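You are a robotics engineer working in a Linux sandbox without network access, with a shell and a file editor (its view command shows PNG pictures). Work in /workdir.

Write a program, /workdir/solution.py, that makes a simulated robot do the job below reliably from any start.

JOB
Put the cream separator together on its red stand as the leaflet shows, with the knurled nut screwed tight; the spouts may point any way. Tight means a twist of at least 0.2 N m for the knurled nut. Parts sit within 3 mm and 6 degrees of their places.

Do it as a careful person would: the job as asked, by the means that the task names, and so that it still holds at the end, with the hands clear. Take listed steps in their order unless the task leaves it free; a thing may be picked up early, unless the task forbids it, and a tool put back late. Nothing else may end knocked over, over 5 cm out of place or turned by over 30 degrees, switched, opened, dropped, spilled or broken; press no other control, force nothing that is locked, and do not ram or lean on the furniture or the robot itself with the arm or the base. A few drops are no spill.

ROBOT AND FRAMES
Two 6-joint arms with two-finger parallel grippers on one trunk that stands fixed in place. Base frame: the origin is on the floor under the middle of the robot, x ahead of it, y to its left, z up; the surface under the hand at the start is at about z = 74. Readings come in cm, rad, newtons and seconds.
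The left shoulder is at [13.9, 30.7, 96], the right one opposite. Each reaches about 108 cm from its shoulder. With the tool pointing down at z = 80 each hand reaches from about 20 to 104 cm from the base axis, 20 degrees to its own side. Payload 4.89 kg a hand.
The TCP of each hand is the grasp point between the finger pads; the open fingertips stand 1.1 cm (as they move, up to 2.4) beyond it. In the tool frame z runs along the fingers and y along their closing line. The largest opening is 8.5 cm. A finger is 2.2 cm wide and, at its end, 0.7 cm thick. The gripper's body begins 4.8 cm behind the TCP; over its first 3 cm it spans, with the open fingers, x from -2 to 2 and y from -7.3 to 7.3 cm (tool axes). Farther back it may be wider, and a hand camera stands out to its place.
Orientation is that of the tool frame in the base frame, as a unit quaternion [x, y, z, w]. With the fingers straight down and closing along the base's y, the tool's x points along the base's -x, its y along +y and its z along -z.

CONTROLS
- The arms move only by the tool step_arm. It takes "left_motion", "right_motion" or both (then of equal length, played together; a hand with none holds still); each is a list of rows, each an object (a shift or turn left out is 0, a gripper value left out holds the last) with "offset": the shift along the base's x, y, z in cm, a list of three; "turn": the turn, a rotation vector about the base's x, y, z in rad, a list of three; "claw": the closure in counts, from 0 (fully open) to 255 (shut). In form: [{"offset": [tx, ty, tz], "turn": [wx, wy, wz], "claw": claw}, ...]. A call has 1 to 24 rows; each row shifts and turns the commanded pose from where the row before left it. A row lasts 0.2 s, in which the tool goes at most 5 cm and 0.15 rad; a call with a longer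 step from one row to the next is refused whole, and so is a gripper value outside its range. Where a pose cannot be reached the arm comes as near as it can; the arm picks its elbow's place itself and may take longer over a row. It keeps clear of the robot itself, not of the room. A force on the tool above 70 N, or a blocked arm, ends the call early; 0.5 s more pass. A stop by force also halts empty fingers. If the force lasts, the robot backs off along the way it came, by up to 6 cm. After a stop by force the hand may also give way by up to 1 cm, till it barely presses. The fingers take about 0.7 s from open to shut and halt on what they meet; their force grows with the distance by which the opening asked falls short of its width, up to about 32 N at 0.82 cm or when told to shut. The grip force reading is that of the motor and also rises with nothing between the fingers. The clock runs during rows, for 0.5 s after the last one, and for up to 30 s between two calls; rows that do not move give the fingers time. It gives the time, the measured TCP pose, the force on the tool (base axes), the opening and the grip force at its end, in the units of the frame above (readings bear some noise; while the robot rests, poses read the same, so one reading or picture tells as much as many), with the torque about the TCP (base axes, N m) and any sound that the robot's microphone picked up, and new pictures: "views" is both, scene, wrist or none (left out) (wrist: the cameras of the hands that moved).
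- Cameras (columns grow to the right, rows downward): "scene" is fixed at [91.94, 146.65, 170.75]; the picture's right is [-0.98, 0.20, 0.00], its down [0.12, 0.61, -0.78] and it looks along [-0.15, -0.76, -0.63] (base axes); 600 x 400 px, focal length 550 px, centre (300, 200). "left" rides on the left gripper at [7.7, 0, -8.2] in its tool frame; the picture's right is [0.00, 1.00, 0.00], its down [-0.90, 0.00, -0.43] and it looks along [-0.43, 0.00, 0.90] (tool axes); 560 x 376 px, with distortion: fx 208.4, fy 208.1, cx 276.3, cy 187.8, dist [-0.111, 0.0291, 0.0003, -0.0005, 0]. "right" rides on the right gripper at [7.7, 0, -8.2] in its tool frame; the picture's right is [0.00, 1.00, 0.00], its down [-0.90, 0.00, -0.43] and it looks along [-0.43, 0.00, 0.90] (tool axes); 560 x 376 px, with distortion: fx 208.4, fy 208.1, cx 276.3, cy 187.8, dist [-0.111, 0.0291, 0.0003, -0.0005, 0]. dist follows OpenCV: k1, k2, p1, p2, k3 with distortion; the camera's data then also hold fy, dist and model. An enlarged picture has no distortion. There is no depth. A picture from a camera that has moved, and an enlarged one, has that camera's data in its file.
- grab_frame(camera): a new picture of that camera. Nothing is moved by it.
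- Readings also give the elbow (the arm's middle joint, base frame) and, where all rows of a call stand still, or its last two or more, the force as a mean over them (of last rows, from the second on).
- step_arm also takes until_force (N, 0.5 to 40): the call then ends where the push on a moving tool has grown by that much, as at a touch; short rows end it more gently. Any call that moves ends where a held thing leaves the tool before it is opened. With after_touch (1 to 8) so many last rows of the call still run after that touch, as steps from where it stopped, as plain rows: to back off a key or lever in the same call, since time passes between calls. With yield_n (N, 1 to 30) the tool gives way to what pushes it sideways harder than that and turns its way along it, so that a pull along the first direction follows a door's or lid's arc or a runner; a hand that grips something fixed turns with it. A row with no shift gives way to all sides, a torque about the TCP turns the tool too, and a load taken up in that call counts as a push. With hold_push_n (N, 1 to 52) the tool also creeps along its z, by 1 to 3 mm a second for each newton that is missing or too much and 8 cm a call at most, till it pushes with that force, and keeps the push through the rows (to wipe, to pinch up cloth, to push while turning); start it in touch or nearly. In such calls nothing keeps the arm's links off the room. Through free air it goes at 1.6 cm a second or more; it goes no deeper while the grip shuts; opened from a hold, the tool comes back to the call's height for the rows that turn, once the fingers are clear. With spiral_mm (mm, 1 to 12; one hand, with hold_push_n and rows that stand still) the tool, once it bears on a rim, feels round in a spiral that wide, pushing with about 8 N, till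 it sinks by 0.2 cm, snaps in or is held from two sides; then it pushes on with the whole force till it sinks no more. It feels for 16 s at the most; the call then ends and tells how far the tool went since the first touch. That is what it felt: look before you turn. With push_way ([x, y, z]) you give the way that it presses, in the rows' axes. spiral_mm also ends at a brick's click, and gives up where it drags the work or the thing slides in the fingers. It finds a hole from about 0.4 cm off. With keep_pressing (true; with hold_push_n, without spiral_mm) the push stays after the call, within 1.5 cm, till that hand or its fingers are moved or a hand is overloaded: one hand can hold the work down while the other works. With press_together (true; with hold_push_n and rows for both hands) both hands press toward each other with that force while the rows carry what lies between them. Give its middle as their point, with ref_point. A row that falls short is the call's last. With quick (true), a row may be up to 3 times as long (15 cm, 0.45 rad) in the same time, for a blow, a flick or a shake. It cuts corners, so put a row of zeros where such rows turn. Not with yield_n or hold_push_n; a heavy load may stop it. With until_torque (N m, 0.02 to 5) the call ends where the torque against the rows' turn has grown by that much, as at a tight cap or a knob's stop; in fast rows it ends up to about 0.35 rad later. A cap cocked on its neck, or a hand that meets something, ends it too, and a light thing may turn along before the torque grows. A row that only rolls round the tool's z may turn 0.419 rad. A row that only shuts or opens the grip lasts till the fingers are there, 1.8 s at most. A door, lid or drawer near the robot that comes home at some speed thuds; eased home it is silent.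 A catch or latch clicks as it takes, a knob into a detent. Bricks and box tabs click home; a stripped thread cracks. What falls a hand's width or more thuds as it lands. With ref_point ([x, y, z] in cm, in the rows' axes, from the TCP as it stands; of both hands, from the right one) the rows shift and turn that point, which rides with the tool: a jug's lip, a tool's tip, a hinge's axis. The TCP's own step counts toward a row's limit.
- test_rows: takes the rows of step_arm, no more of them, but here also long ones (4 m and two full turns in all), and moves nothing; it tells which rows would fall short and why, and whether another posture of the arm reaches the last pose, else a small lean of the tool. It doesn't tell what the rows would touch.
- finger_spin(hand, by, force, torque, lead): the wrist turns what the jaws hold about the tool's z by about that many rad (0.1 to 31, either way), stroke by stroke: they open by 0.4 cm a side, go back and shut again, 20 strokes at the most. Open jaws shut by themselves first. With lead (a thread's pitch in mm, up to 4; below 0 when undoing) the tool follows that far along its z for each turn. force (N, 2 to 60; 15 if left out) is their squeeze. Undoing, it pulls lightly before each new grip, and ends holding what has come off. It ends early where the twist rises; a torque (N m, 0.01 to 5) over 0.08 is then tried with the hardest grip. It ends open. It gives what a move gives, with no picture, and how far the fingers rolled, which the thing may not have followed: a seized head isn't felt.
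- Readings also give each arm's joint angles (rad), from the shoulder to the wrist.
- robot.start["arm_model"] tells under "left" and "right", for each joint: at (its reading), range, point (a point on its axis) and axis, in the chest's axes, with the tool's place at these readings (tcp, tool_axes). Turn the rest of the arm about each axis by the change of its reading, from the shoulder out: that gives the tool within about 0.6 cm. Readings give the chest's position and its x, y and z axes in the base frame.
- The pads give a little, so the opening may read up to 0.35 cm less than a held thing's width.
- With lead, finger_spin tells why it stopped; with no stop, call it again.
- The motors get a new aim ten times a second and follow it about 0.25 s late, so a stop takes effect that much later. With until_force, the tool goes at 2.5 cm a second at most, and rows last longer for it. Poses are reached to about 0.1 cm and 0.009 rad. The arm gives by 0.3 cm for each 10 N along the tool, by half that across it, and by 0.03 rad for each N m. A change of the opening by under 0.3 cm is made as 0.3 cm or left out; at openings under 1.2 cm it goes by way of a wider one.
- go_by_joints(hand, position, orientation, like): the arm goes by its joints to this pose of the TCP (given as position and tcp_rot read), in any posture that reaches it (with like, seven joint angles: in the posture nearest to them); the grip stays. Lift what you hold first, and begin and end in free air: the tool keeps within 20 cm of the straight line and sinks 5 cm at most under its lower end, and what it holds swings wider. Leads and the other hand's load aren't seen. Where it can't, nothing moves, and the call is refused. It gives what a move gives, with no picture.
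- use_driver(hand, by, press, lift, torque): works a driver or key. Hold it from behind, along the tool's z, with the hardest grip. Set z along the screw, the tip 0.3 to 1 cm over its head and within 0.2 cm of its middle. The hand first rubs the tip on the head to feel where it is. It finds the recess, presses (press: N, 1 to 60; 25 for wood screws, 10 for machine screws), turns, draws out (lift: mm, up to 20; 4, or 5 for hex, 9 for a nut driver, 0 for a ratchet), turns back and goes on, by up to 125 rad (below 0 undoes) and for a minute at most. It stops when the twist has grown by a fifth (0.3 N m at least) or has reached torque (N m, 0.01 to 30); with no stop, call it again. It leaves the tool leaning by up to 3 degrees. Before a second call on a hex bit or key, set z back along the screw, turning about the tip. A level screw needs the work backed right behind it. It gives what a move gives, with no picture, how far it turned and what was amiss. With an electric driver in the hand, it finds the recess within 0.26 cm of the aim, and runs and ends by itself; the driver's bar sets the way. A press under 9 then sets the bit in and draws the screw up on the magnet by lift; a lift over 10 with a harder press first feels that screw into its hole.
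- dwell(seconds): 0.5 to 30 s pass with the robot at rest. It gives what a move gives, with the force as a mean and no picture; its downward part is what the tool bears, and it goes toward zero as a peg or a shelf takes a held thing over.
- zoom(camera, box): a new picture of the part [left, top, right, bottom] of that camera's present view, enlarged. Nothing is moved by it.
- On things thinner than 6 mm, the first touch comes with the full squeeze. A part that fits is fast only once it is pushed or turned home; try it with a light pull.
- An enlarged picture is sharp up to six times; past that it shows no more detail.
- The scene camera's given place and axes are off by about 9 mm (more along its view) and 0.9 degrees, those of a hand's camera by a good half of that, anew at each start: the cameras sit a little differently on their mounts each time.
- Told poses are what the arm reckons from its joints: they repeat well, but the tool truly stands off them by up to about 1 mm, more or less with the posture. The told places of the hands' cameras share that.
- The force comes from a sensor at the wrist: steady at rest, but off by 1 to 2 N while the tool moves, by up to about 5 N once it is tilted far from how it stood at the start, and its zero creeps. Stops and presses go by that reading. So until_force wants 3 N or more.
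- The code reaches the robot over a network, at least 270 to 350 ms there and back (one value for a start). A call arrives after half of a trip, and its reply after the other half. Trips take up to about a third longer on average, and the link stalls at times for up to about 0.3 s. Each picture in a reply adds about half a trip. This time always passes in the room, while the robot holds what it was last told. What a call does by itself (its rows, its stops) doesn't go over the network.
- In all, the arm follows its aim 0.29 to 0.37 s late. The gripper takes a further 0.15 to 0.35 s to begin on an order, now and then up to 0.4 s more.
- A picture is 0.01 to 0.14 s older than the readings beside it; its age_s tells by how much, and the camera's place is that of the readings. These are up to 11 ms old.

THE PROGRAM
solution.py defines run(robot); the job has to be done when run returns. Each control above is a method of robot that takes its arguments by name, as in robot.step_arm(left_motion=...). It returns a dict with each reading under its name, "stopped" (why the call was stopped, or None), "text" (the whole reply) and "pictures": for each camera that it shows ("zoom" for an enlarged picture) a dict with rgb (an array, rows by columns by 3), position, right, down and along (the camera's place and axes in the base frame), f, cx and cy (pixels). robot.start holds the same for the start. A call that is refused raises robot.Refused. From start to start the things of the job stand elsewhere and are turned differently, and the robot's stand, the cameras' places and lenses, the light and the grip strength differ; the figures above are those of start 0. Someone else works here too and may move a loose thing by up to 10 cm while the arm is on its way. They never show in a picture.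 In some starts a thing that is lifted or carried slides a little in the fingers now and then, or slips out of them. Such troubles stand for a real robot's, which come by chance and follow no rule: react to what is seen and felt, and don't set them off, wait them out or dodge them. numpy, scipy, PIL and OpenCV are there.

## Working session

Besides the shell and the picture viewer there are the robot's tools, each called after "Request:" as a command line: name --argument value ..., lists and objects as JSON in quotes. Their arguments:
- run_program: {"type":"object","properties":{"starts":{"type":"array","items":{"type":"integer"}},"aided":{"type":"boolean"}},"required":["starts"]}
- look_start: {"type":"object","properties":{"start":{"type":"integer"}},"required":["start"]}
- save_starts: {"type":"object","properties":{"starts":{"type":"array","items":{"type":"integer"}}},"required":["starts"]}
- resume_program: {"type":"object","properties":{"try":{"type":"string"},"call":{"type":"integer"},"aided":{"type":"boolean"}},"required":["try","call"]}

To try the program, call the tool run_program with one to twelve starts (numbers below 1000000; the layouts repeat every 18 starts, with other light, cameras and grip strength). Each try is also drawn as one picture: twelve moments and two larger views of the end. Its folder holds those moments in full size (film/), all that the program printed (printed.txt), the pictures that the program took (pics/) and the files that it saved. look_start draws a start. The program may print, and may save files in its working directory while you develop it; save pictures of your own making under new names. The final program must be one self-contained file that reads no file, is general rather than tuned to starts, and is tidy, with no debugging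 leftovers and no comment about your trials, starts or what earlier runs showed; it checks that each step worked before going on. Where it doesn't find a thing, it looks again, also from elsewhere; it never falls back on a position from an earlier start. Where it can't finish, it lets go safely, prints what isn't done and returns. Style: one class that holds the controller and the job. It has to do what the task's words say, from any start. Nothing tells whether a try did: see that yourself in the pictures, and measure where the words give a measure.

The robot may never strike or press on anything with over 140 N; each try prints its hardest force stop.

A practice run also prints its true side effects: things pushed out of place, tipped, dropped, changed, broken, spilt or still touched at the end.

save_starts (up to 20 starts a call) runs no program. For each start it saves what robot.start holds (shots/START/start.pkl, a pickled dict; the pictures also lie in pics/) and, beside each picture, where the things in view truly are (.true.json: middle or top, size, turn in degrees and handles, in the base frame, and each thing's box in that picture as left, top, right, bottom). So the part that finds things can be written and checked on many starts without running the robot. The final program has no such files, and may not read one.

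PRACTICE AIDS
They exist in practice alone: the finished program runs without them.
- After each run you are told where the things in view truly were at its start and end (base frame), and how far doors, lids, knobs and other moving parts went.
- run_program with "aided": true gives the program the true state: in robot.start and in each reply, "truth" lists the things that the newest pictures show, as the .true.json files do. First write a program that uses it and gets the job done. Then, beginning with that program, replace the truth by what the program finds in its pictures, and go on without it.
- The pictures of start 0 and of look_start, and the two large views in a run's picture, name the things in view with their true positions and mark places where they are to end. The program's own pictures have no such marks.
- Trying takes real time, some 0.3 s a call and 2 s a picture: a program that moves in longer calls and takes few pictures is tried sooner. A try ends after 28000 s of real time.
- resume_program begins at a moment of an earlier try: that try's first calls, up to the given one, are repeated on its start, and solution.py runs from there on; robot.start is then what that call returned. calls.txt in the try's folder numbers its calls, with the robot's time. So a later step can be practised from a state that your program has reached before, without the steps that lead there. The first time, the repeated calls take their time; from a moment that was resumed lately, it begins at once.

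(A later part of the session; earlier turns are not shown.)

```bash
cd /workdir && cat src/d_job.py
```

```text
    # ------------------------------------------------------------------ getting to know the table

    def survey(self):
        """Finds the stand, the leaflet and the parts, and measures how the hand camera sits."""
        start = [self.view_of(picture, camera) for camera, picture in self.robot.start['pictures'].items()]
        foot, _ = self.spot_stand(start)
        self.hand, self.helper = sorted(('left', 'right'), key=lambda hand: norm(self.shoulder(hand) - foot))
        self.park(self.helper)
        out = unit((foot - self.shoulder(self.hand)) * (1, 1, 0))
        views = []
        for ahead, aside in ((-14, 0), (10, 0), (0, 25), (0, -25), (-35, 0)):
            views += self.look_at(foot + ahead * out + aside * np.cross(UP, out))
            place, redness = self.spot_stand(views[::2])
            if len(views) >= 4 and redness > .8:
                break
        else:
            raise RuntimeError('the red stand is nowhere to be seen')
        self.stack = [SimpleNamespace(kind='stand', pose=frame(place))]
        self.find_leaflet(start + views[::2])
        views += self.look_at(carry(self.leaflet, np.array([[-30., -14, 0]]))[0])
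        self.measure_stand()
        for point in ((36, -24, 0), (36, 0, 0)):
            views += self.look_at(carry(self.leaflet, np.array([point], float))[0])
        self.find_leaflet(views[::2])
        self.recognise(views)
        for point in ((-38, 4, 0), (45, 12, 0), (0, -32, 0), (-35, -30, 0), (50, -30, 0)):
            if self.missing():
                views += self.look_at(carry(self.leaflet, np.array([point], float))[0])
                self.recognise(views[-6:])
        self.holders = [(*thing.pose[:2, 3], PARTS[thing.kind]['holder'][0], self.table + PARTS[thing.kind]['holder'][1])
                        for thing in self.waiting if 'holder' in PARTS[thing.kind]]

    def park(self, hand):
        """Takes a hand out of the way, to its own side."""
        shoulder = self.shoulder(hand)
        self.travel(frame(shoulder + (42, 7 * np.sign(shoulder[1]), 19), DOWN), hand)

    def measure_stand(self):
        """Looks at the stand from near and far and from several sides, to calibrate the camera on it."""
        views = []
        for attempt in range(2):
            stand = self.stack[0].pose
            out = unit(stand[:2, 3] - self.shoulder(self.hand)[:2])
            heading = np.arctan2(out[1], out[0])
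            for height, turn, aside in ((33, .4, 12), (19, 1.4, 0), (14.5, 0, 0), (19, -1.4, 0)):
                yaw = heading + turn + .3 * attempt
                point = stand[:3, 3] + circle(aside, height, yaw + np.pi / 2)
                self.travel(tool_frames(np.r_[point, yaw, 0, 0]), gap=8.5)
                views.append(self.close_view('stand', stand, 1.5))
            if self.calibrate(views):
                return
            self.mount_error, self.table = np.zeros(6), TABLE
            self.stack[0].pose = frame(self.spot_stand(views + self.look_at(stand[:3, 3]))[0])
        raise RuntimeError('the stand could not be measured')

    def search(self, kind, around):
        """The nearest waiting part of a kind. Looks round a point, then everywhere, if none is known."""
        places = [(0, 0, 0), (36, -24, 0), (36, 2, 0), (5, -28, 0), (-28, -22, 0), (-35, 0, 0)]
        points = [around, around + (-8, 8, 0), around + (-8, -8, 0), *carry(self.leaflet, np.array(places, float))[1:]]
        views = []
        for point in [*points, None]:
            known = [thing for thing in self.waiting if thing.kind == kind]
            if known and (not views or kind not in self.missing() or len(views) >= 6):
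                return min(known, key=lambda thing: norm(thing.pose[:2, 3] - self.stack[0].pose[:2, 3]))
            if point is not None:
                views += self.look_at(point, 27)
                self.recognise(views[-4:], fallen=True)
        raise LookupError('the %s is nowhere to be seen' % kind)

    # ------------------------------------------------------------------ taking a part

    def forget(self, thing):
        self.waiting = [other for other in self.waiting if other is not thing]

    def locate(self, thing, views, spread):
        """Measures a waiting part anew and tells how far from its known place it is."""
        kind, before = thing.kind, thing.pose
        pose, quality = self.fit(kind, before, views, (spread, spread, .03, 0, 0, 0))
        if quality < .4 or not self.over_stand(thing) and self.tint_match(kind, pose, views) < .05:
            self.forget(thing)
            raise RuntimeError('the %s is not where it was' % kind)
        thing.pose = pose
        return norm(pose[:3, 3] - before[:3, 3])

    def take(self, thing):
        """Looks at a waiting part from just above, pinches it and lifts it clear."""
        kind = thing.kind
        radius, low, high, width, opening = PARTS[kind]['grip']
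        for _ in range(3):
            if 'pipe' in PARTS[kind]:
                views = self.look_at(thing.pose[:3, 3] + 3 * UP, 22)
                self.locate(thing, views, 1)
                thing.pose = self.with_heading(kind, thing.pose, views)
            grip, rise = self.plan_grip(thing), UP * self.rise_over(thing)
            self.travel(frame(rise) @ thing.pose @ grip, gap=opening)
            if self.locate(thing, [self.close_view(kind, thing.pose, 1.5)], .5) < 1:
                break
        pose = thing.pose
        goal = pose @ grip
        self.play(self.rows_to(frame(rise) @ goal, pace=.5))
        if self.play(self.rows_by(goal[:3, 3] - self.tool()[:3, 3], 1.5), until_force=8):
            if self.tool()[2, 3] > goal[2, 3] + .25:
                self.play(self.rows_by(rise, 3))
                raise RuntimeError('the fingers met something over the %s' % kind)
        back = np.linalg.inv(self.tool())
        across = unit(goal[:3, 1] * (1, 1, 0))
        wall = radius * np.sign(across @ (goal[:3, 3] - pose[:3, 3])) * across + UP * (low + high) / 2
        pinch = frame(pose[:3, 3] + wall, np.c_[np.cross(across, UP), across, UP])
        self.play([{'claw': 255}])
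        if not .5 * width - .1 < self.gap() < width + .45:
            self.release(opening, rise)
            raise RuntimeError('the fingers did not close on the %s' % kind)
        self.forget(thing)
        thing.grip, thing.pinch, self.held = back @ pose, back @ pinch, thing
        tops = [top for x, y, _, top in self.holders if np.hypot(x - pose[0, 3], y - pose[1, 3]) < 2]
        tops += [self.stack_top()] if self.over_stand(thing) else []
        self.play(self.rows_by(UP * (max(tops + [pose[2, 3] + .5]) + 2.5 - pose[2, 3]), 1.5))
        self.check_hold()

    def release(self, opening, shift, hand=None):
        if (hand or self.hand) == self.hand:
            self.held = None
        self.play([{'claw': self.counts(opening)}, {}] + self.rows_by(shift, 2.5), hand)

    # ------------------------------------------------------------------ fitting a part

    def bodies(self):
        return [(thing.kind, thing.pose) for thing in self.stack]

    def measure_held(self):
        """Measures how the part sits in the fingers and, where it shows, the part that is to guide it."""
        thing, tool = self.held, self.tool()
        pose = tool @ thing.grip
        view = self.close_view(thing.kind, pose, 1.5)
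        sag = 0 if PARTS[thing.kind]['grip'][0] == 0 else .04 if thing.kind == 'rubber ring' else .08
        spread = np.array((.25, .06 + 1.5 * sag, .2, .015 + sag, .05, .02))
        pinch = tool @ thing.pinch
        pose, quality = self.fit(thing.kind, pose, [view], spread, pinch)
        if quality < .5:
            pose, quality = max((pose, quality), self.fit(thing.kind, tool @ thing.grip, [view, self.wide_view()],
                                                          3 * spread, pinch, tries=9000), key=lambda fit: fit[1])
        self.check_hold()
        if quality > .3:
            thing.grip = np.linalg.inv(tool) @ pose

    def lower(self, distance, force):
        """Lowers the hand, the last stretch slowly, till it meets this force. Tells whether it did."""
        slow = min(distance, 1.3)
        rows = (self.rows_by(-UP * (distance - slow), 1.) if distance > slow + .01 else []) + self.rows_by(-UP * slow, .14)
        stopped = self.play(rows, until_force=force)
        self.check_hold()
        return bool(stopped)

    def release_height(self, kind, seat):
        """How high over its seat a part is let go, where the hand can't follow it all the way down."""
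        if kind == 'skimming disc':
            stem = self.stack[1].pose[2, 3] + extent('bowl bottom')[1]
            return max(.45, stem - 4.5 - (self.tool()[2, 3] - (self.tool() @ self.held.grip)[2, 3]) - seat[2, 3])
        return PARTS[kind].get('drop', 0)

    def seat(self):
        """Carries the held part over the stand, lowers it onto its seat and lets go."""
        thing = self.held
        kind, seat = thing.kind, self.seat_of(thing.kind)
        over = UP * (self.stack_top() + 2.5 - seat[2, 3])
        self.travel(frame(over) @ self.plan_seating(np.arange(24) * np.pi / 12))
        for nudge in ((0, 0), (0, 0), (.12, 0), (-.06, .1), (-.06, -.1), (.2, .15), (-.2, .15), (0, -.25)):
            self.measure_held()
            goal = frame(over + (*nudge, 0)) @ self.plan_seating(np.zeros(1))
            for _ in range(2):
                if norm((self.tool() @ thing.grip - goal @ thing.grip)[:2, 2:] @ [[0, 5], [1, 1]]).max() > .04:
                    self.play(self.rows_to(goal, pace=.4))
            short = self.release_height(kind, seat)
            height = (self.tool() @ thing.grip)[2, 3] - seat[2, 3]
            touched = self.lower(height - short + (0 if short else .5), 5)
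            height = (self.tool() @ thing.grip)[2, 3] - seat[2, 3]
            if not touched or height < max(short, .8 if kind == 'knurled nut' else 0) + SLACK:
                break
            self.play(self.rows_by(over - UP * height, 2))
            self.check_hold()
        else:
            raise RuntimeError('the %s does not go down onto its seat' % kind)
        thing.pose = self.tool() @ thing.grip @ frame(-UP * short)
        tips = self.tool()[2, 3] - 2.4
        self.release(PARTS[kind]['grip'][4], UP * max(5, max(self.stack_top(), thing.pose[2, 3] + extent(kind)[1]) + 3 - tips))

    def inspect(self, thing, lifted=0.):
        """Measures a part on the stand and tells whether it sits in its place, or so much higher."""
        kind, others = thing.kind, self.bodies()[1:2]
        expected = frame(self.seat_of(kind)[:3, 3] + UP * lifted, spin(-swing(thing.pose[:3, 2])) @ thing.pose[:3, :3])
        for again in (True,) if kind == 'rubber ring' else (False, True):
            if again:
                self.aim_at(expected[:3, 3] + UP * extent(kind)[1], 13)
            view = self.close_view(kind, expected, 1.5)
            thing.pose, quality = self.fit(kind, expected, [view], (.12, .12, .15, .02, .02, 0), others=others)
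            if again and quality < .6:
                pose, better = self.fit(kind, expected @ frame(UP), [view], (.5, .5, 1.5, .12, .12, 0),
                                        others=others, tries=9000)
                if better > quality + .1:
                    thing.pose, quality = pose, better
            miss = thing.pose[:3, 3] - expected[:3, 3]
            if (quality > (.35 if again else .6) and max(norm(miss[:2]), abs(miss[2])) < SLACK and
                    thing.pose[2, 2] > np.cos(.07) and (kind != 'rubber ring' or self.shows_rubber(view, expected))):
                return True
        return False

    def shows_rubber(self, view, pose):
        """Whether the ring's red shows all round this place, whose steel has edges much like the ring's."""
        points = carry(pose, circle(*TINTS['rubber ring'][:2], np.arange(36) * np.pi / 18))
        redness = self.colours(view, points, self.bodies()[1:2])[:, 0]
        return np.sum(redness > .5) > .85 * np.isfinite(redness).sum()

    def add(self, kind):
        """Fits the next part, trying again when it has been moved, is lost or sits badly."""
        around, thing = self.stack[0].pose[:3, 3], None
        for _ in range(7):
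            try:
                if self.held is None:
                    if not any(thing is other for other in self.waiting):
                        thing = self.search(kind, around)
                    around = thing.pose[:3, 3]
                    self.take(thing)
                self.seat()
                if self.inspect(thing, .85 if kind == 'knurled nut' else 0):
                    self.stack.append(thing)
                    return
                self.waiting.append(thing)
            except RuntimeError as trouble:
                print('Trying again:', trouble)
                if self.held is None and thing is not None and hasattr(thing, 'grip'):
                    around = (self.tool() @ thing.grip)[:3, 3]
        raise LookupError('the %s could not be fitted' % kind)

    # ------------------------------------------------------------------ the nut

    def hold_hood(self, turning):
        """The other hand takes the hood from the side and presses it down, so that the bowl can't turn."""
        hood = frame(next(thing for thing in self.stack if thing.kind == 'bowl hood').pose[:3, 3])
        grips, tilts = self.grips(0, 1, 3.7, 7.2, (1, 1.1, 1.15, 1.2, 1.25, 1.3, 1.35))
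        tools = (hood @ turned(np.arange(72) * np.pi / 36)[None] @ grips[:, None]).reshape(-1, 4, 4)
        back = frame([0, 0, -7])
        room = np.minimum(self.clearance(tools, self.helper, 8.5, near=self.stack),
                          self.clearance(tools @ back, self.helper, 8.5, near=self.stack))
        balls, radii, _, _ = self.arm(tools, self.helper, 7.2)
        sweep, sizes, _, _ = self.arm(turning, self.hand, 4.2)
        apart = norm(balls[:, :15, None, None] - sweep[:, :11]) - radii[:15, None, None] - sizes[:11]
        costs = self.strain(room) + 25 * (apart.min((1, 3)) < .9).mean(1) + 3 * np.repeat(tilts, 72)
        if costs.min() > 900:
            raise LookupError('the other hand can not reach the hood')
        goal = tools[np.argmin(costs)]
        self.travel(goal @ back, self.helper, 8.5)
        if self.play(self.rows_by(goal[:3, 3] - self.tool(self.helper)[:3, 3], 1), self.helper, until_force=10):
            if norm(goal[:3, 3] - self.tool(self.helper)[:3, 3]) > 1:
                raise RuntimeError('the other hand met something on its way to the hood')
        self.play([{'claw': 255}], self.helper)
        if abs(self.gap(self.helper) - 7.1) > .5:
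            raise RuntimeError('the other hand did not close on the hood')
        self.play(self.rows_by(-.8 * UP, .2), self.helper)

    def roll_rows(self, angle, step):
        count = max(1, int(np.ceil(abs(angle) / step)))
        return [{'turn': (self.tool()[:3, 2] * angle / count).tolist()} for _ in range(count)]

    def screw_down(self, nut, tools):
        """Turns the nut stroke by stroke till it takes the twist asked for. Tells whether it does."""
        poses = self.poses_of(tools, self.hand)
        order = np.argsort(poses[:, 3])
        free = np.r_[False, self.clearance(tools[order], self.hand, 4.2, near=self.stack + [nut]) > .8, False]
        first, last = max(np.flatnonzero(np.diff(free)).reshape(-1, 2), key=np.ptp, default=(0, 0))
        if last - first < 4:
            raise RuntimeError('there is no room to turn the nut')
        begin, stroke = tools[order[last - 1]], poses[order[last - 1], 3] - poses[order[first], 3]
        self.travel(frame(5 * UP) @ begin, gap=4.4)
        self.play(self.rows_by(begin[:3, 3] + .1 * UP - self.tool()[:3, 3], 1.5), until_force=8)
        snug = False
        for count in range(int(80 / stroke) + 2):
            idle = self.state[self.hand + '_torque'][2]
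            self.play([{'claw': 255}])
            if abs(self.gap() - 2.95) > .4:
                raise RuntimeError('the fingers did not close on the nut')
            if count == 0:
                self.play(self.rows_by(-.2 * UP, .1))
            if snug and self.twist_home(min(stroke, 1.8), idle):
                return True
            yaw = self.poses_of(self.tool()[None], self.hand)[0, 3]
            snug = bool(self.play(self.roll_rows(yaw - poses[order[first], 3], .3), until_torque=.15))
            yaw = self.poses_of(self.tool()[None], self.hand)[0, 3]
            self.play([{'claw': self.counts(4.2)}] + self.roll_rows(yaw - poses[order[last - 1], 3], .41))
        return False

    def twist_home(self, angle, idle):
        """Turns on in small steps, by this angle at most, till the wrist at rest bears the twist asked for."""
        for _ in range(int(angle / .12)):
            self.play(self.roll_rows(.12, .06))
            if self.state[self.hand + '_torque'][2] - idle > TIGHT:
                return True
        return False

    def tighten(self):
        """Screws the nut tight while the other hand keeps the bowl from turning."""
        nut = self.stack.pop()
        grip = self.grips(0, .35, 1.2, 2.95, (0,))[0][0]
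        turning = self.seat_of(nut.kind) @ turned(np.arange(48) * np.pi / 24) @ grip
        for _ in range(3):
            tight = False
            try:
                self.hold_hood(turning)
                tight = self.screw_down(nut, turning)
            except RuntimeError as trouble:
                print('Trying again:', trouble)
            self.release(5, 6 * UP)
            if norm(self.tool(self.helper)[:2, 3] - nut.pose[:2, 3]) < 8:
                self.release(8.5, -8 * self.tool(self.helper)[:3, 2], self.helper)
            if self.inspect(nut) and tight:
                self.stack.append(nut)
                self.park(self.helper)
                return
        raise LookupError('the nut could not be screwed tight')

    # ------------------------------------------------------------------ the job

    def run(self):
        try:
            self.survey()
            for kind in ORDER:
                self.add(kind)
                if kind == 'knurled nut':
                    self.tighten()
            print('The separator is put together.')
        except (LookupError, RuntimeError, self.robot.Refused) as trouble:
            print('Not finished: %s. Not fitted: %s.' % (trouble, ', '.join(ORDER[max(len(self.stack) - 1, 0):])))


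def run(robot):
    Assembler(robot).run()
```

```bash
cd /workdir && cat src/c_motion.py
```

```text
    # ------------------------------------------------------------------ the arms and what is in their way

    def shoulder(self, hand):
        return np.add(self.robot.start['arm_model'][hand]['point'][0], self.robot.start['chest position'])

    def arm(self, tools, hand, gap):
        """For tool frames: balls round the arm (the fingers' first), their radii, the slack in
        reach (below 0: out of reach) and the yaw that the joints' turns add up to."""
        base = self.shoulder(hand)
        side = np.sign(base[1])
        along = tools[:, :3, 2]
        head = tools[:, :3, 3] - 24.2 * along
        distance = norm(head[:, :2] - base[:2])
        heading = (np.arctan2(head[:, 1] - base[1], head[:, 0] - base[0]) +
                   side * np.arcsin(np.minimum(13.4 / distance, 1)))
        out, left = circle(1, 0, heading), circle(1, 0, heading + np.pi / 2)
        inward, link = -side * left, unit(np.cross(along, left))
        wrist = head - 10 * link
        forward, upward = ((wrist - base) * out).sum(1), wrist[:, 2] - base[2]
        span = np.hypot(forward, upward)
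        rise = np.arctan2(upward, forward) + np.arccos(np.clip((span ** 2 + 269.6) / (85 * span), -1, 1))
        elbow = base + 42.5 * (np.cos(rise)[:, None] * out + np.sin(rise)[:, None] * UP)
        roll = np.arctan2((np.cross(link, tools[:, :3, 0]) * along).sum(1), -(link * tools[:, :3, 0]).sum(1))
        slack = np.min([80.6 - span, forward - 12, 20 * (2.95 - np.abs(roll)),
                        40 * (.9 - np.abs((along * left).sum(1)))], 0)
        half, tip = gap / 2, fingertip(gap)
        own = [(0, way * y, z, r) for way in (1, -1) for y, z, r in (
            (half + .4, tip - 1.1, 1.2), (half + .7, tip - 3.3, 1.5), (half + 1.3, tip - 6.2, 2.2), (4.2, -8, 2.5))]
        own += [(0, 0, -10, 4), (8.2, 0, -9.3, 2.4), (-4.2, 0, -10.3, 2.8)]
        own += [(0, 0, z, 4.3) for z in (-14.5, -19, -23, -26)]
        own = np.array(own)
        joint = wrist - 12.7 * inward
        links = [(wrist + 5 * link, 4.3), (wrist - link, 4.3), (wrist - 6 * inward, 4.3),
                 (joint - 2 * inward, 4.2), (joint + 2 * inward, 4.2), (elbow, 6.2), (elbow + 13.8 * inward, 6.5)]
        links += [(joint + share * (elbow - joint), 4.2) for share in np.arange(.12, .9, .125)]
        links += [(base + 13.8 * inward + share * (elbow - base), 5.8) for share in (.25, .5, .75)]
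        balls = np.concatenate([carry(tools, own[:, :3]), np.stack([ball for ball, _ in links], 1)], 1)
        return balls, np.r_[own[:, 3], [radius for _, radius in links]], slack, heading + roll

    def poses_of(self, tools, hand):
        upright = tools[:, :3, :3] @ DOWN
        lean = swing(upright[:, :, 2])
        twist = spin(-lean) @ upright
        yaw = np.arctan2(twist[:, 1, 0], twist[:, 0, 0])
        lean = np.einsum('nij,nj->ni', spin(-yaw[:, None] * UP), lean)
        yaw += 2 * np.pi * np.round((self.arm(tools, hand, 0)[3] - yaw) / (2 * np.pi))
        return np.c_[tools[:, :3, 3], yaw, lean[:, :2]]

    def posts(self, near):
        """Upright cylinders (x, y, radius, top, may the fingers touch it) round all that stands about."""
        posts = [(70, 0, 999, self.table, bool(near))]
        posts += [(*post, any(norm(thing.pose[:2, 3] - post[:2]) < 2 for thing in near)) for post in self.holders]
        for thing in self.stack + self.waiting:
            x, y, foot = thing.pose[:3, 3]
            touch = any(thing is other for other in near)
            outline = np.array(PARTS[thing.kind]['outline'])
            radius, height = extent(thing.kind)
            posts.append((x, y, radius, foot + outline[outline[:, 0] > .6 * radius, 1].max(), touch))
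            posts.append((x, y, outline[outline[:, 0] <= .6 * radius, 0].max(initial=0) * .7, foot + height, touch))
            if 'pipe' in PARTS[thing.kind]:
                height, length = PARTS[thing.kind]['pipe']
                posts += [(x, y, .8, z + .8, False)
                          for x, y, z in carry(thing.pose, circle(np.linspace(6.4, length - .5, 4), height, 0))]
        if self.leaflet is None:
            posts.append((110, 0, 82, self.table + LEAFLET[2], False))
        else:
            beside = frame(self.stack[0].pose[:3, 3], self.leaflet[:3, :3])
            crank = [(x, 7.5, 0) for x in range(-2, 10, 2)] + [(8, 9.5, 0), (8, 11.5, 0)]
            posts += [(x, y, 1.4, self.table + 10.5, False) for x, y, _ in carry(beside, np.array(crank))]
            posts.append((*beside[:2, 3], 8.5, self.table + 1.5, False))
        return np.array(posts, float)

    @staticmethod
    def hull(kind):
        """Points round a part, in its frame."""
        radius, height = extent(kind)
        angles = np.arange(16) * np.pi / 8
        points = [circle(radius, 0, angles), circle(radius, height, angles), np.zeros((1, 3))]
        if 'pipe' in PARTS[kind]:
            height, length = PARTS[kind]['pipe']
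            points.append(circle(np.linspace(7, length + .5, 4), height - .7, 0))
        return np.vstack(points)

    def clearance(self, tools, hand, gap, load=None, near=()):
        """For each tool frame, the room round arm and load points; below 0 also when out of reach.

        Fingers and load may touch the things in near.
        """
        balls, radii, slack, _ = self.arm(tools, hand, gap)
        touching = np.arange(len(radii)) < 9
        if load is not None:
            balls = np.concatenate([balls, load], 1)
            radii, touching = np.r_[radii, np.zeros(load.shape[1])], np.r_[touching, np.ones(load.shape[1], bool)]
        posts = self.posts(near)
        beside = np.hypot(balls[..., :1] - posts[:, 0], balls[..., 1:2] - posts[:, 1]) - posts[:, 2]
        above = balls[..., 2:] - posts[:, 3]
        room = np.where((beside > 0) & (above > 0), np.hypot(beside, above), np.maximum(beside, above))
        room = np.where(touching[:, None] & (posts[:, 4] > 0), 99, room).min(2)
        if self.leaflet is not None:
            half, back, high = LEAFLET
            x, y, z = np.moveaxis(carry(np.linalg.inv(self.leaflet), balls), -1, 0)
            front, top = (z * back - y * high) / np.hypot(back, high), z - high
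            at_edge = (y < back) & ((y - back) * back + top * high > 0)
            across = np.where(at_edge, np.hypot(y - back, top), np.maximum(np.maximum(front, top), y - 30))
            past = np.abs(x) - half
            room = np.minimum(room, np.where((across > 0) & (past > 0), np.hypot(across, past),
                                             np.maximum(across, past)) - .5)
        other = self.helper if hand == self.hand else self.hand
        others, sizes, _, _ = self.arm(self.tool(other)[None], other, self.gap(other))
        squares = np.square(balls).sum(-1)[..., None] + np.square(others[0]).sum(-1) - 2 * balls @ others[0].T
        room = np.minimum(room, (np.sqrt(np.abs(squares)) - sizes).min(2))
        return np.where(slack < 0, slack - 9, (room - radii).min(1))

    @staticmethod
    def between(corners, pace):
        """Poses along straight stretches between these, at most this share of a full row apart."""
        poses = [corners[0][None]]
        for start, end in zip(corners, corners[1:]):
            step = end - start
            rows = max(norm(step[:3]) / 4.8, (abs(step[3]) + norm(step[4:])) / .146)
            poses.append(np.linspace(start, end, int(np.ceil(rows / pace - 1e-6)) + 1)[1:])
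        return np.vstack(poses)

    def route(self, goal, hand, gap):
        """The corners of a short and clear way from where a hand is to a tool frame."""
        start, end = self.poses_of(np.stack([self.tool(hand), goal]), hand)
        load = carry(self.held.grip, self.hull(self.held.kind)) if self.held and hand == self.hand else None

        def room(poses):
            tools = tool_frames(poses)
            return self.clearance(tools, hand, gap, None if load is None else carry(tools, load))

        def lack(way):
            """How much room is wanting along a way; less is asked near ends that have little."""
            poses = self.between(way, .4)
            wanted = [free + .3 * norm(poses[:, :3] - pose[:3]) - .1 for free, pose in zip(ends, (start, end))]
            return np.maximum(np.minimum(3, np.minimum(*wanted)) - room(poses), 0)[1:]

        ends = np.maximum(room(np.stack([start, end])), 0)
        if not lack([start, end]).any():
            return [start, end]
        aside = unit(np.cross(UP, end[:3] - start[:3]))
        levels = [min(start[2], end[2]) + 3] + [max(start[2], end[2]) + more for more in (0, 4, 9, 15, 22, 30)]
        ways = []
        for level, draw, bend in itertools.product(levels, (0, 7, 16), (0, 10, -10, 22, -22)):
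            first, last = start.copy(), end.copy()
            for corner in (first, last):
                home = self.shoulder(hand)[:2] - corner[:2]
                corner[:2] += unit(home) * np.clip(norm(home) - 70, 0, draw)
                corner[2] = max(corner[2], level)
            ways.append(np.array([start, first, (first + last) / 2 + np.r_[bend * aside, 0, 0, 0], last, end]))
        ways.sort(key=lambda way: len(self.between(way, .25)) + .5 * way[:, 2].max())
        best, least = None, np.inf
        for count in range(len(ways) + 900):
            way = ways[count] if count < len(ways) else best + np.outer(
                np.eye(5)[self.random.integers(1, 4)],
                self.random.normal(size=6) * (5, 5, 5, .3, .1, .1) * self.random.choice([.3, 1, 2]))
            cost = norm(lack(way))
            if cost < least:
                best, least = way, cost
            if least < (.3 if count > len(ways) else 1e-6):
                break
        if lack(best).max() > 2:
            raise RuntimeError('there is no clear way for the %s hand' % hand)
        return best

    # ------------------------------------------------------------------ moving

    def play(self, rows, hand=None, **options):
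        """Plays rows, in as many calls as it takes. Returns why it was stopped, if it was."""
        for first in range(0, len(rows), 24):
            self.state = self.robot.step_arm(**{(hand or self.hand) + '_motion': rows[first:first + 24]}, **options)
            if self.state['stopped']:
                break
        return self.state['stopped']

    @staticmethod
    def counts(gap):
        return int(np.clip(round(255 * (1 - gap / 8.5)), 0, 255))

    def rows_along(self, corners, pace=1.):
        tools = tool_frames(self.between(corners, pace))
        turns = tools[1:, :3, :3] @ np.swapaxes(tools[:-1, :3, :3], 1, 2)
        return [{'offset': offset.tolist(), 'turn': Rotation.from_matrix(turn).as_rotvec().tolist()}
                for offset, turn in zip(np.diff(tools[:, :3, 3], axis=0), turns)]

    def rows_to(self, goal, hand=None, pace=1.):
        hand = hand or self.hand
        return self.rows_along(self.poses_of(np.stack([self.tool(hand), goal]), hand), pace)

    @staticmethod
    def rows_by(shift, step):
        count = max(1, int(np.ceil(norm(shift) / step)))
        return [{'offset': (np.asarray(shift) / count).tolist()} for _ in range(count)]

    def travel(self, goal, hand=None, gap=None):
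        """Goes through free air to a tool frame, setting empty fingers to this opening on the way."""
        hand = hand or self.hand
        for _ in range(3):
            rows = self.rows_along(self.route(goal, hand, max(gap or 0, self.gap(hand))), .7 if self.held else 1.)
            if gap is not None:
                rows = [{**(rows or [{}])[0], 'claw': self.counts(gap)}] + rows[1:] + [{}] * (4 - len(rows))
            stopped = self.play(rows, hand)
            self.check_hold()
            miss = np.linalg.inv(goal) @ self.tool(hand)
            if norm(miss[:3, 3]) < .5 and np.trace(miss[:3, :3]) > 2.998:
                return
            if stopped:
                self.play(self.rows_by(3 * UP, 1.5), hand)
        raise RuntimeError('the %s hand did not get where it should' % hand)

    def check_hold(self):
        """Raises when the part that should be in the fingers is gone."""
        if self.held and self.gap() < .4 * PARTS[self.held.kind]['grip'][3]:
            kind, self.held = self.held.kind, None
            raise RuntimeError('the %s slipped from the fingers' % kind)

    def strain(self, room):
        """The cost of having only so much room."""
        return np.where(room < .3, 999 - room, 2 * np.square(np.maximum(3.5 - room, 0)))

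    def aim_at(self, point, distance):
        """Takes the camera to where it sees a point from about this far, clear of the shut fingers."""
        home = point[:2] - self.shoulder(self.hand)[:2]
        turns, tilts, factors = np.array(list(itertools.product((0, .6, -.6, 1.3, -1.3), np.arange(5) * .2,
                                                                (1, 1.25, 1.6)))).T
        poses = np.c_[np.tile(point, (len(turns), 1)), np.arctan2(home[1], home[0]) + turns, 0 * tilts, -tilts]
        tools = tool_frames(poses) @ frame(np.outer(factors * distance, (.23, 0, -1)) - (5.8, 0, 0))
        costs = np.abs(turns) + 5 * tilts + 4 * factors + self.strain(self.clearance(tools, self.hand, 0))
        self.travel(tools[np.argmin(costs)], gap=0)

    def look_at(self, point, distance=34.):
        """A wide and an enlarged view of the table round a point."""
        self.aim_at(point, distance)
        rows, columns = self.robot.start['pictures'][self.hand]['rgb'].shape[:2]
        return [self.wide_view(), self.zoom([.2 * columns, .08 * rows, .8 * columns, .68 * rows])]

    # ------------------------------------------------------------------ grips

    @staticmethod
    def grips(radius, low, high, width, tilts, flare=0.):
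        """Tool frames in a part's frame that pinch it, tilted about the closing line; and those tilts."""
        pad = np.array(list(itertools.product(np.linspace(-1.1, 1.1, 12), [0],
                                              fingertip(width) - np.linspace(0, 2.4, 13))))
        found = []
        for tilt, side in itertools.product(tilts, (1, -1) if radius else (1,)):
            axes = spin([0, -tilt, 0]) @ DOWN
            x, _, z = (pad @ axes.T).T
            middle = x[z <= z.min() + high - low].mean()
            wall = frame([0, side * radius, low], spin([-side * flare, 0, 0]))
            found.append((wall @ frame([-middle, 0, -z.min()], axes), tilt))
        return [np.array(column) for column in zip(*found)]

    def seat_of(self, kind):
        """The frame of the place where the next part belongs."""
        guide = next(thing for thing in self.stack if thing.kind == PARTS[kind]['onto'])
        height = PARTS[kind]['seat'] + DISC_PITCH * sum(thing.kind == kind for thing in self.stack)
        return frame([*carry(guide.pose, UP[None] * extent(guide.kind)[1] * .8)[0, :2], self.table + height])

    def stack_top(self):
        return max(thing.pose[2, 3] + extent(thing.kind)[1] for thing in self.stack)

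    def over_stand(self, thing):
        return norm(thing.pose[:2, 3] - self.stack[0].pose[:2, 3]) < 4

    def rise_over(self, thing):
        """How far the fingers go up from their grip on a part to look at it from clear above."""
        top = max(extent(thing.kind)[1], self.stack_top() - thing.pose[2, 3] if self.over_stand(thing) else 0)
        return top - PARTS[thing.kind]['grip'][1] + (5.5 if 'disc' in thing.kind else 4)

    def plan_grip(self, thing):
        """The tool frame, in the part's frame, that suits both taking it and fitting it."""
        kind, hand = thing.kind, self.hand
        radius, low, high, width, opening = PARTS[kind]['grip']
        on_holder = abs(thing.pose[2, 3] - self.table - PARTS[kind]['rest']) < .3
        near = [thing] + (self.stack if self.over_stand(thing) else [])
        turns = np.arange(24) * np.pi / 12
        if kind == 'rubber ring':
            tilts = (-.8, .8)
        else:
            tilts = (0, -.2, -.4, -.6, -.8, .2, .4) + ((-.95, .6, .8) if radius else ())
        grips, tilts = self.grips(radius, low if on_holder else max(low, .05), high, width, tilts,
                                  PARTS[kind].get('flare', 0))
        around = turned(turns)[None] @ grips[:, None]
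        shape, around = around.shape[:2], around.reshape(-1, 4, 4)
        seat = self.seat_of(kind)
        takes, gives = thing.pose @ around, seat @ around
        over = frame(UP * (self.stack_top() + 2.5 - seat[2, 3]))
        load = np.tile(carry(over @ seat, self.hull(kind)[:33]), (len(gives), 1, 1))
        take_costs = self.strain(np.minimum(
            self.clearance(takes, hand, opening, near=near),
            self.clearance(frame(UP * self.rise_over(thing)) @ takes, hand, opening))).reshape(shape)
        give_costs = self.strain(np.minimum(
            self.clearance(gives, hand, opening, near=self.stack),
            self.clearance(over @ gives, hand, width, load, self.stack))).reshape(shape)
        if kind == 'rubber ring' and on_holder:
            take_costs += 150 * np.cos(turns) ** 2
        take_yaws, give_yaws = (self.poses_of(tools, hand)[:, 3].reshape(shape) for tools in (takes, gives))
        now = self.poses_of(self.tool()[None], hand)[0, 3]
        leaning = np.where(tilts > 0, 30, 14) * np.abs(tilts) + (0 if radius else 30) * (tilts != 0)
        take_costs += 1.5 * np.abs(take_yaws - now) + leaning[:, None]
        total = take_costs + (give_costs[:, None] + 2 * np.abs(give_yaws[:, None] - take_yaws[..., None])).min(2)
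        if total.min() > 900:
            raise RuntimeError('the %s is out of reach' % kind)
        return around[np.argmin(total + self.random.uniform(0, .5, shape))]

    def plan_seating(self, turns):
        """The tool frame that holds the part upright on its seat, turned by the best of these angles."""
        thing, seat = self.held, self.seat_of(self.held.kind)
        now = self.tool() @ thing.grip
        parts = seat @ turned(turns) @ frame([0, 0, 0], spin(-swing(now[:3, 2])) @ now[:3, :3])
        tools = parts @ np.linalg.inv(thing.grip)
        over = frame(UP * (self.stack_top() + 2.5 - seat[2, 3]))
        room = np.minimum(*(self.clearance(lift @ tools, self.hand, PARTS[thing.kind]['grip'][4],
                                           carry(lift @ parts, self.hull(thing.kind)), self.stack)
                            for lift in (np.eye(4), over)))
        yaws = self.poses_of(np.concatenate([self.tool()[None], tools]), self.hand)[:, 3]
        return tools[np.argmin(self.strain(room) + 2 * np.abs(yaws[1:] - yaws[0]))]
```

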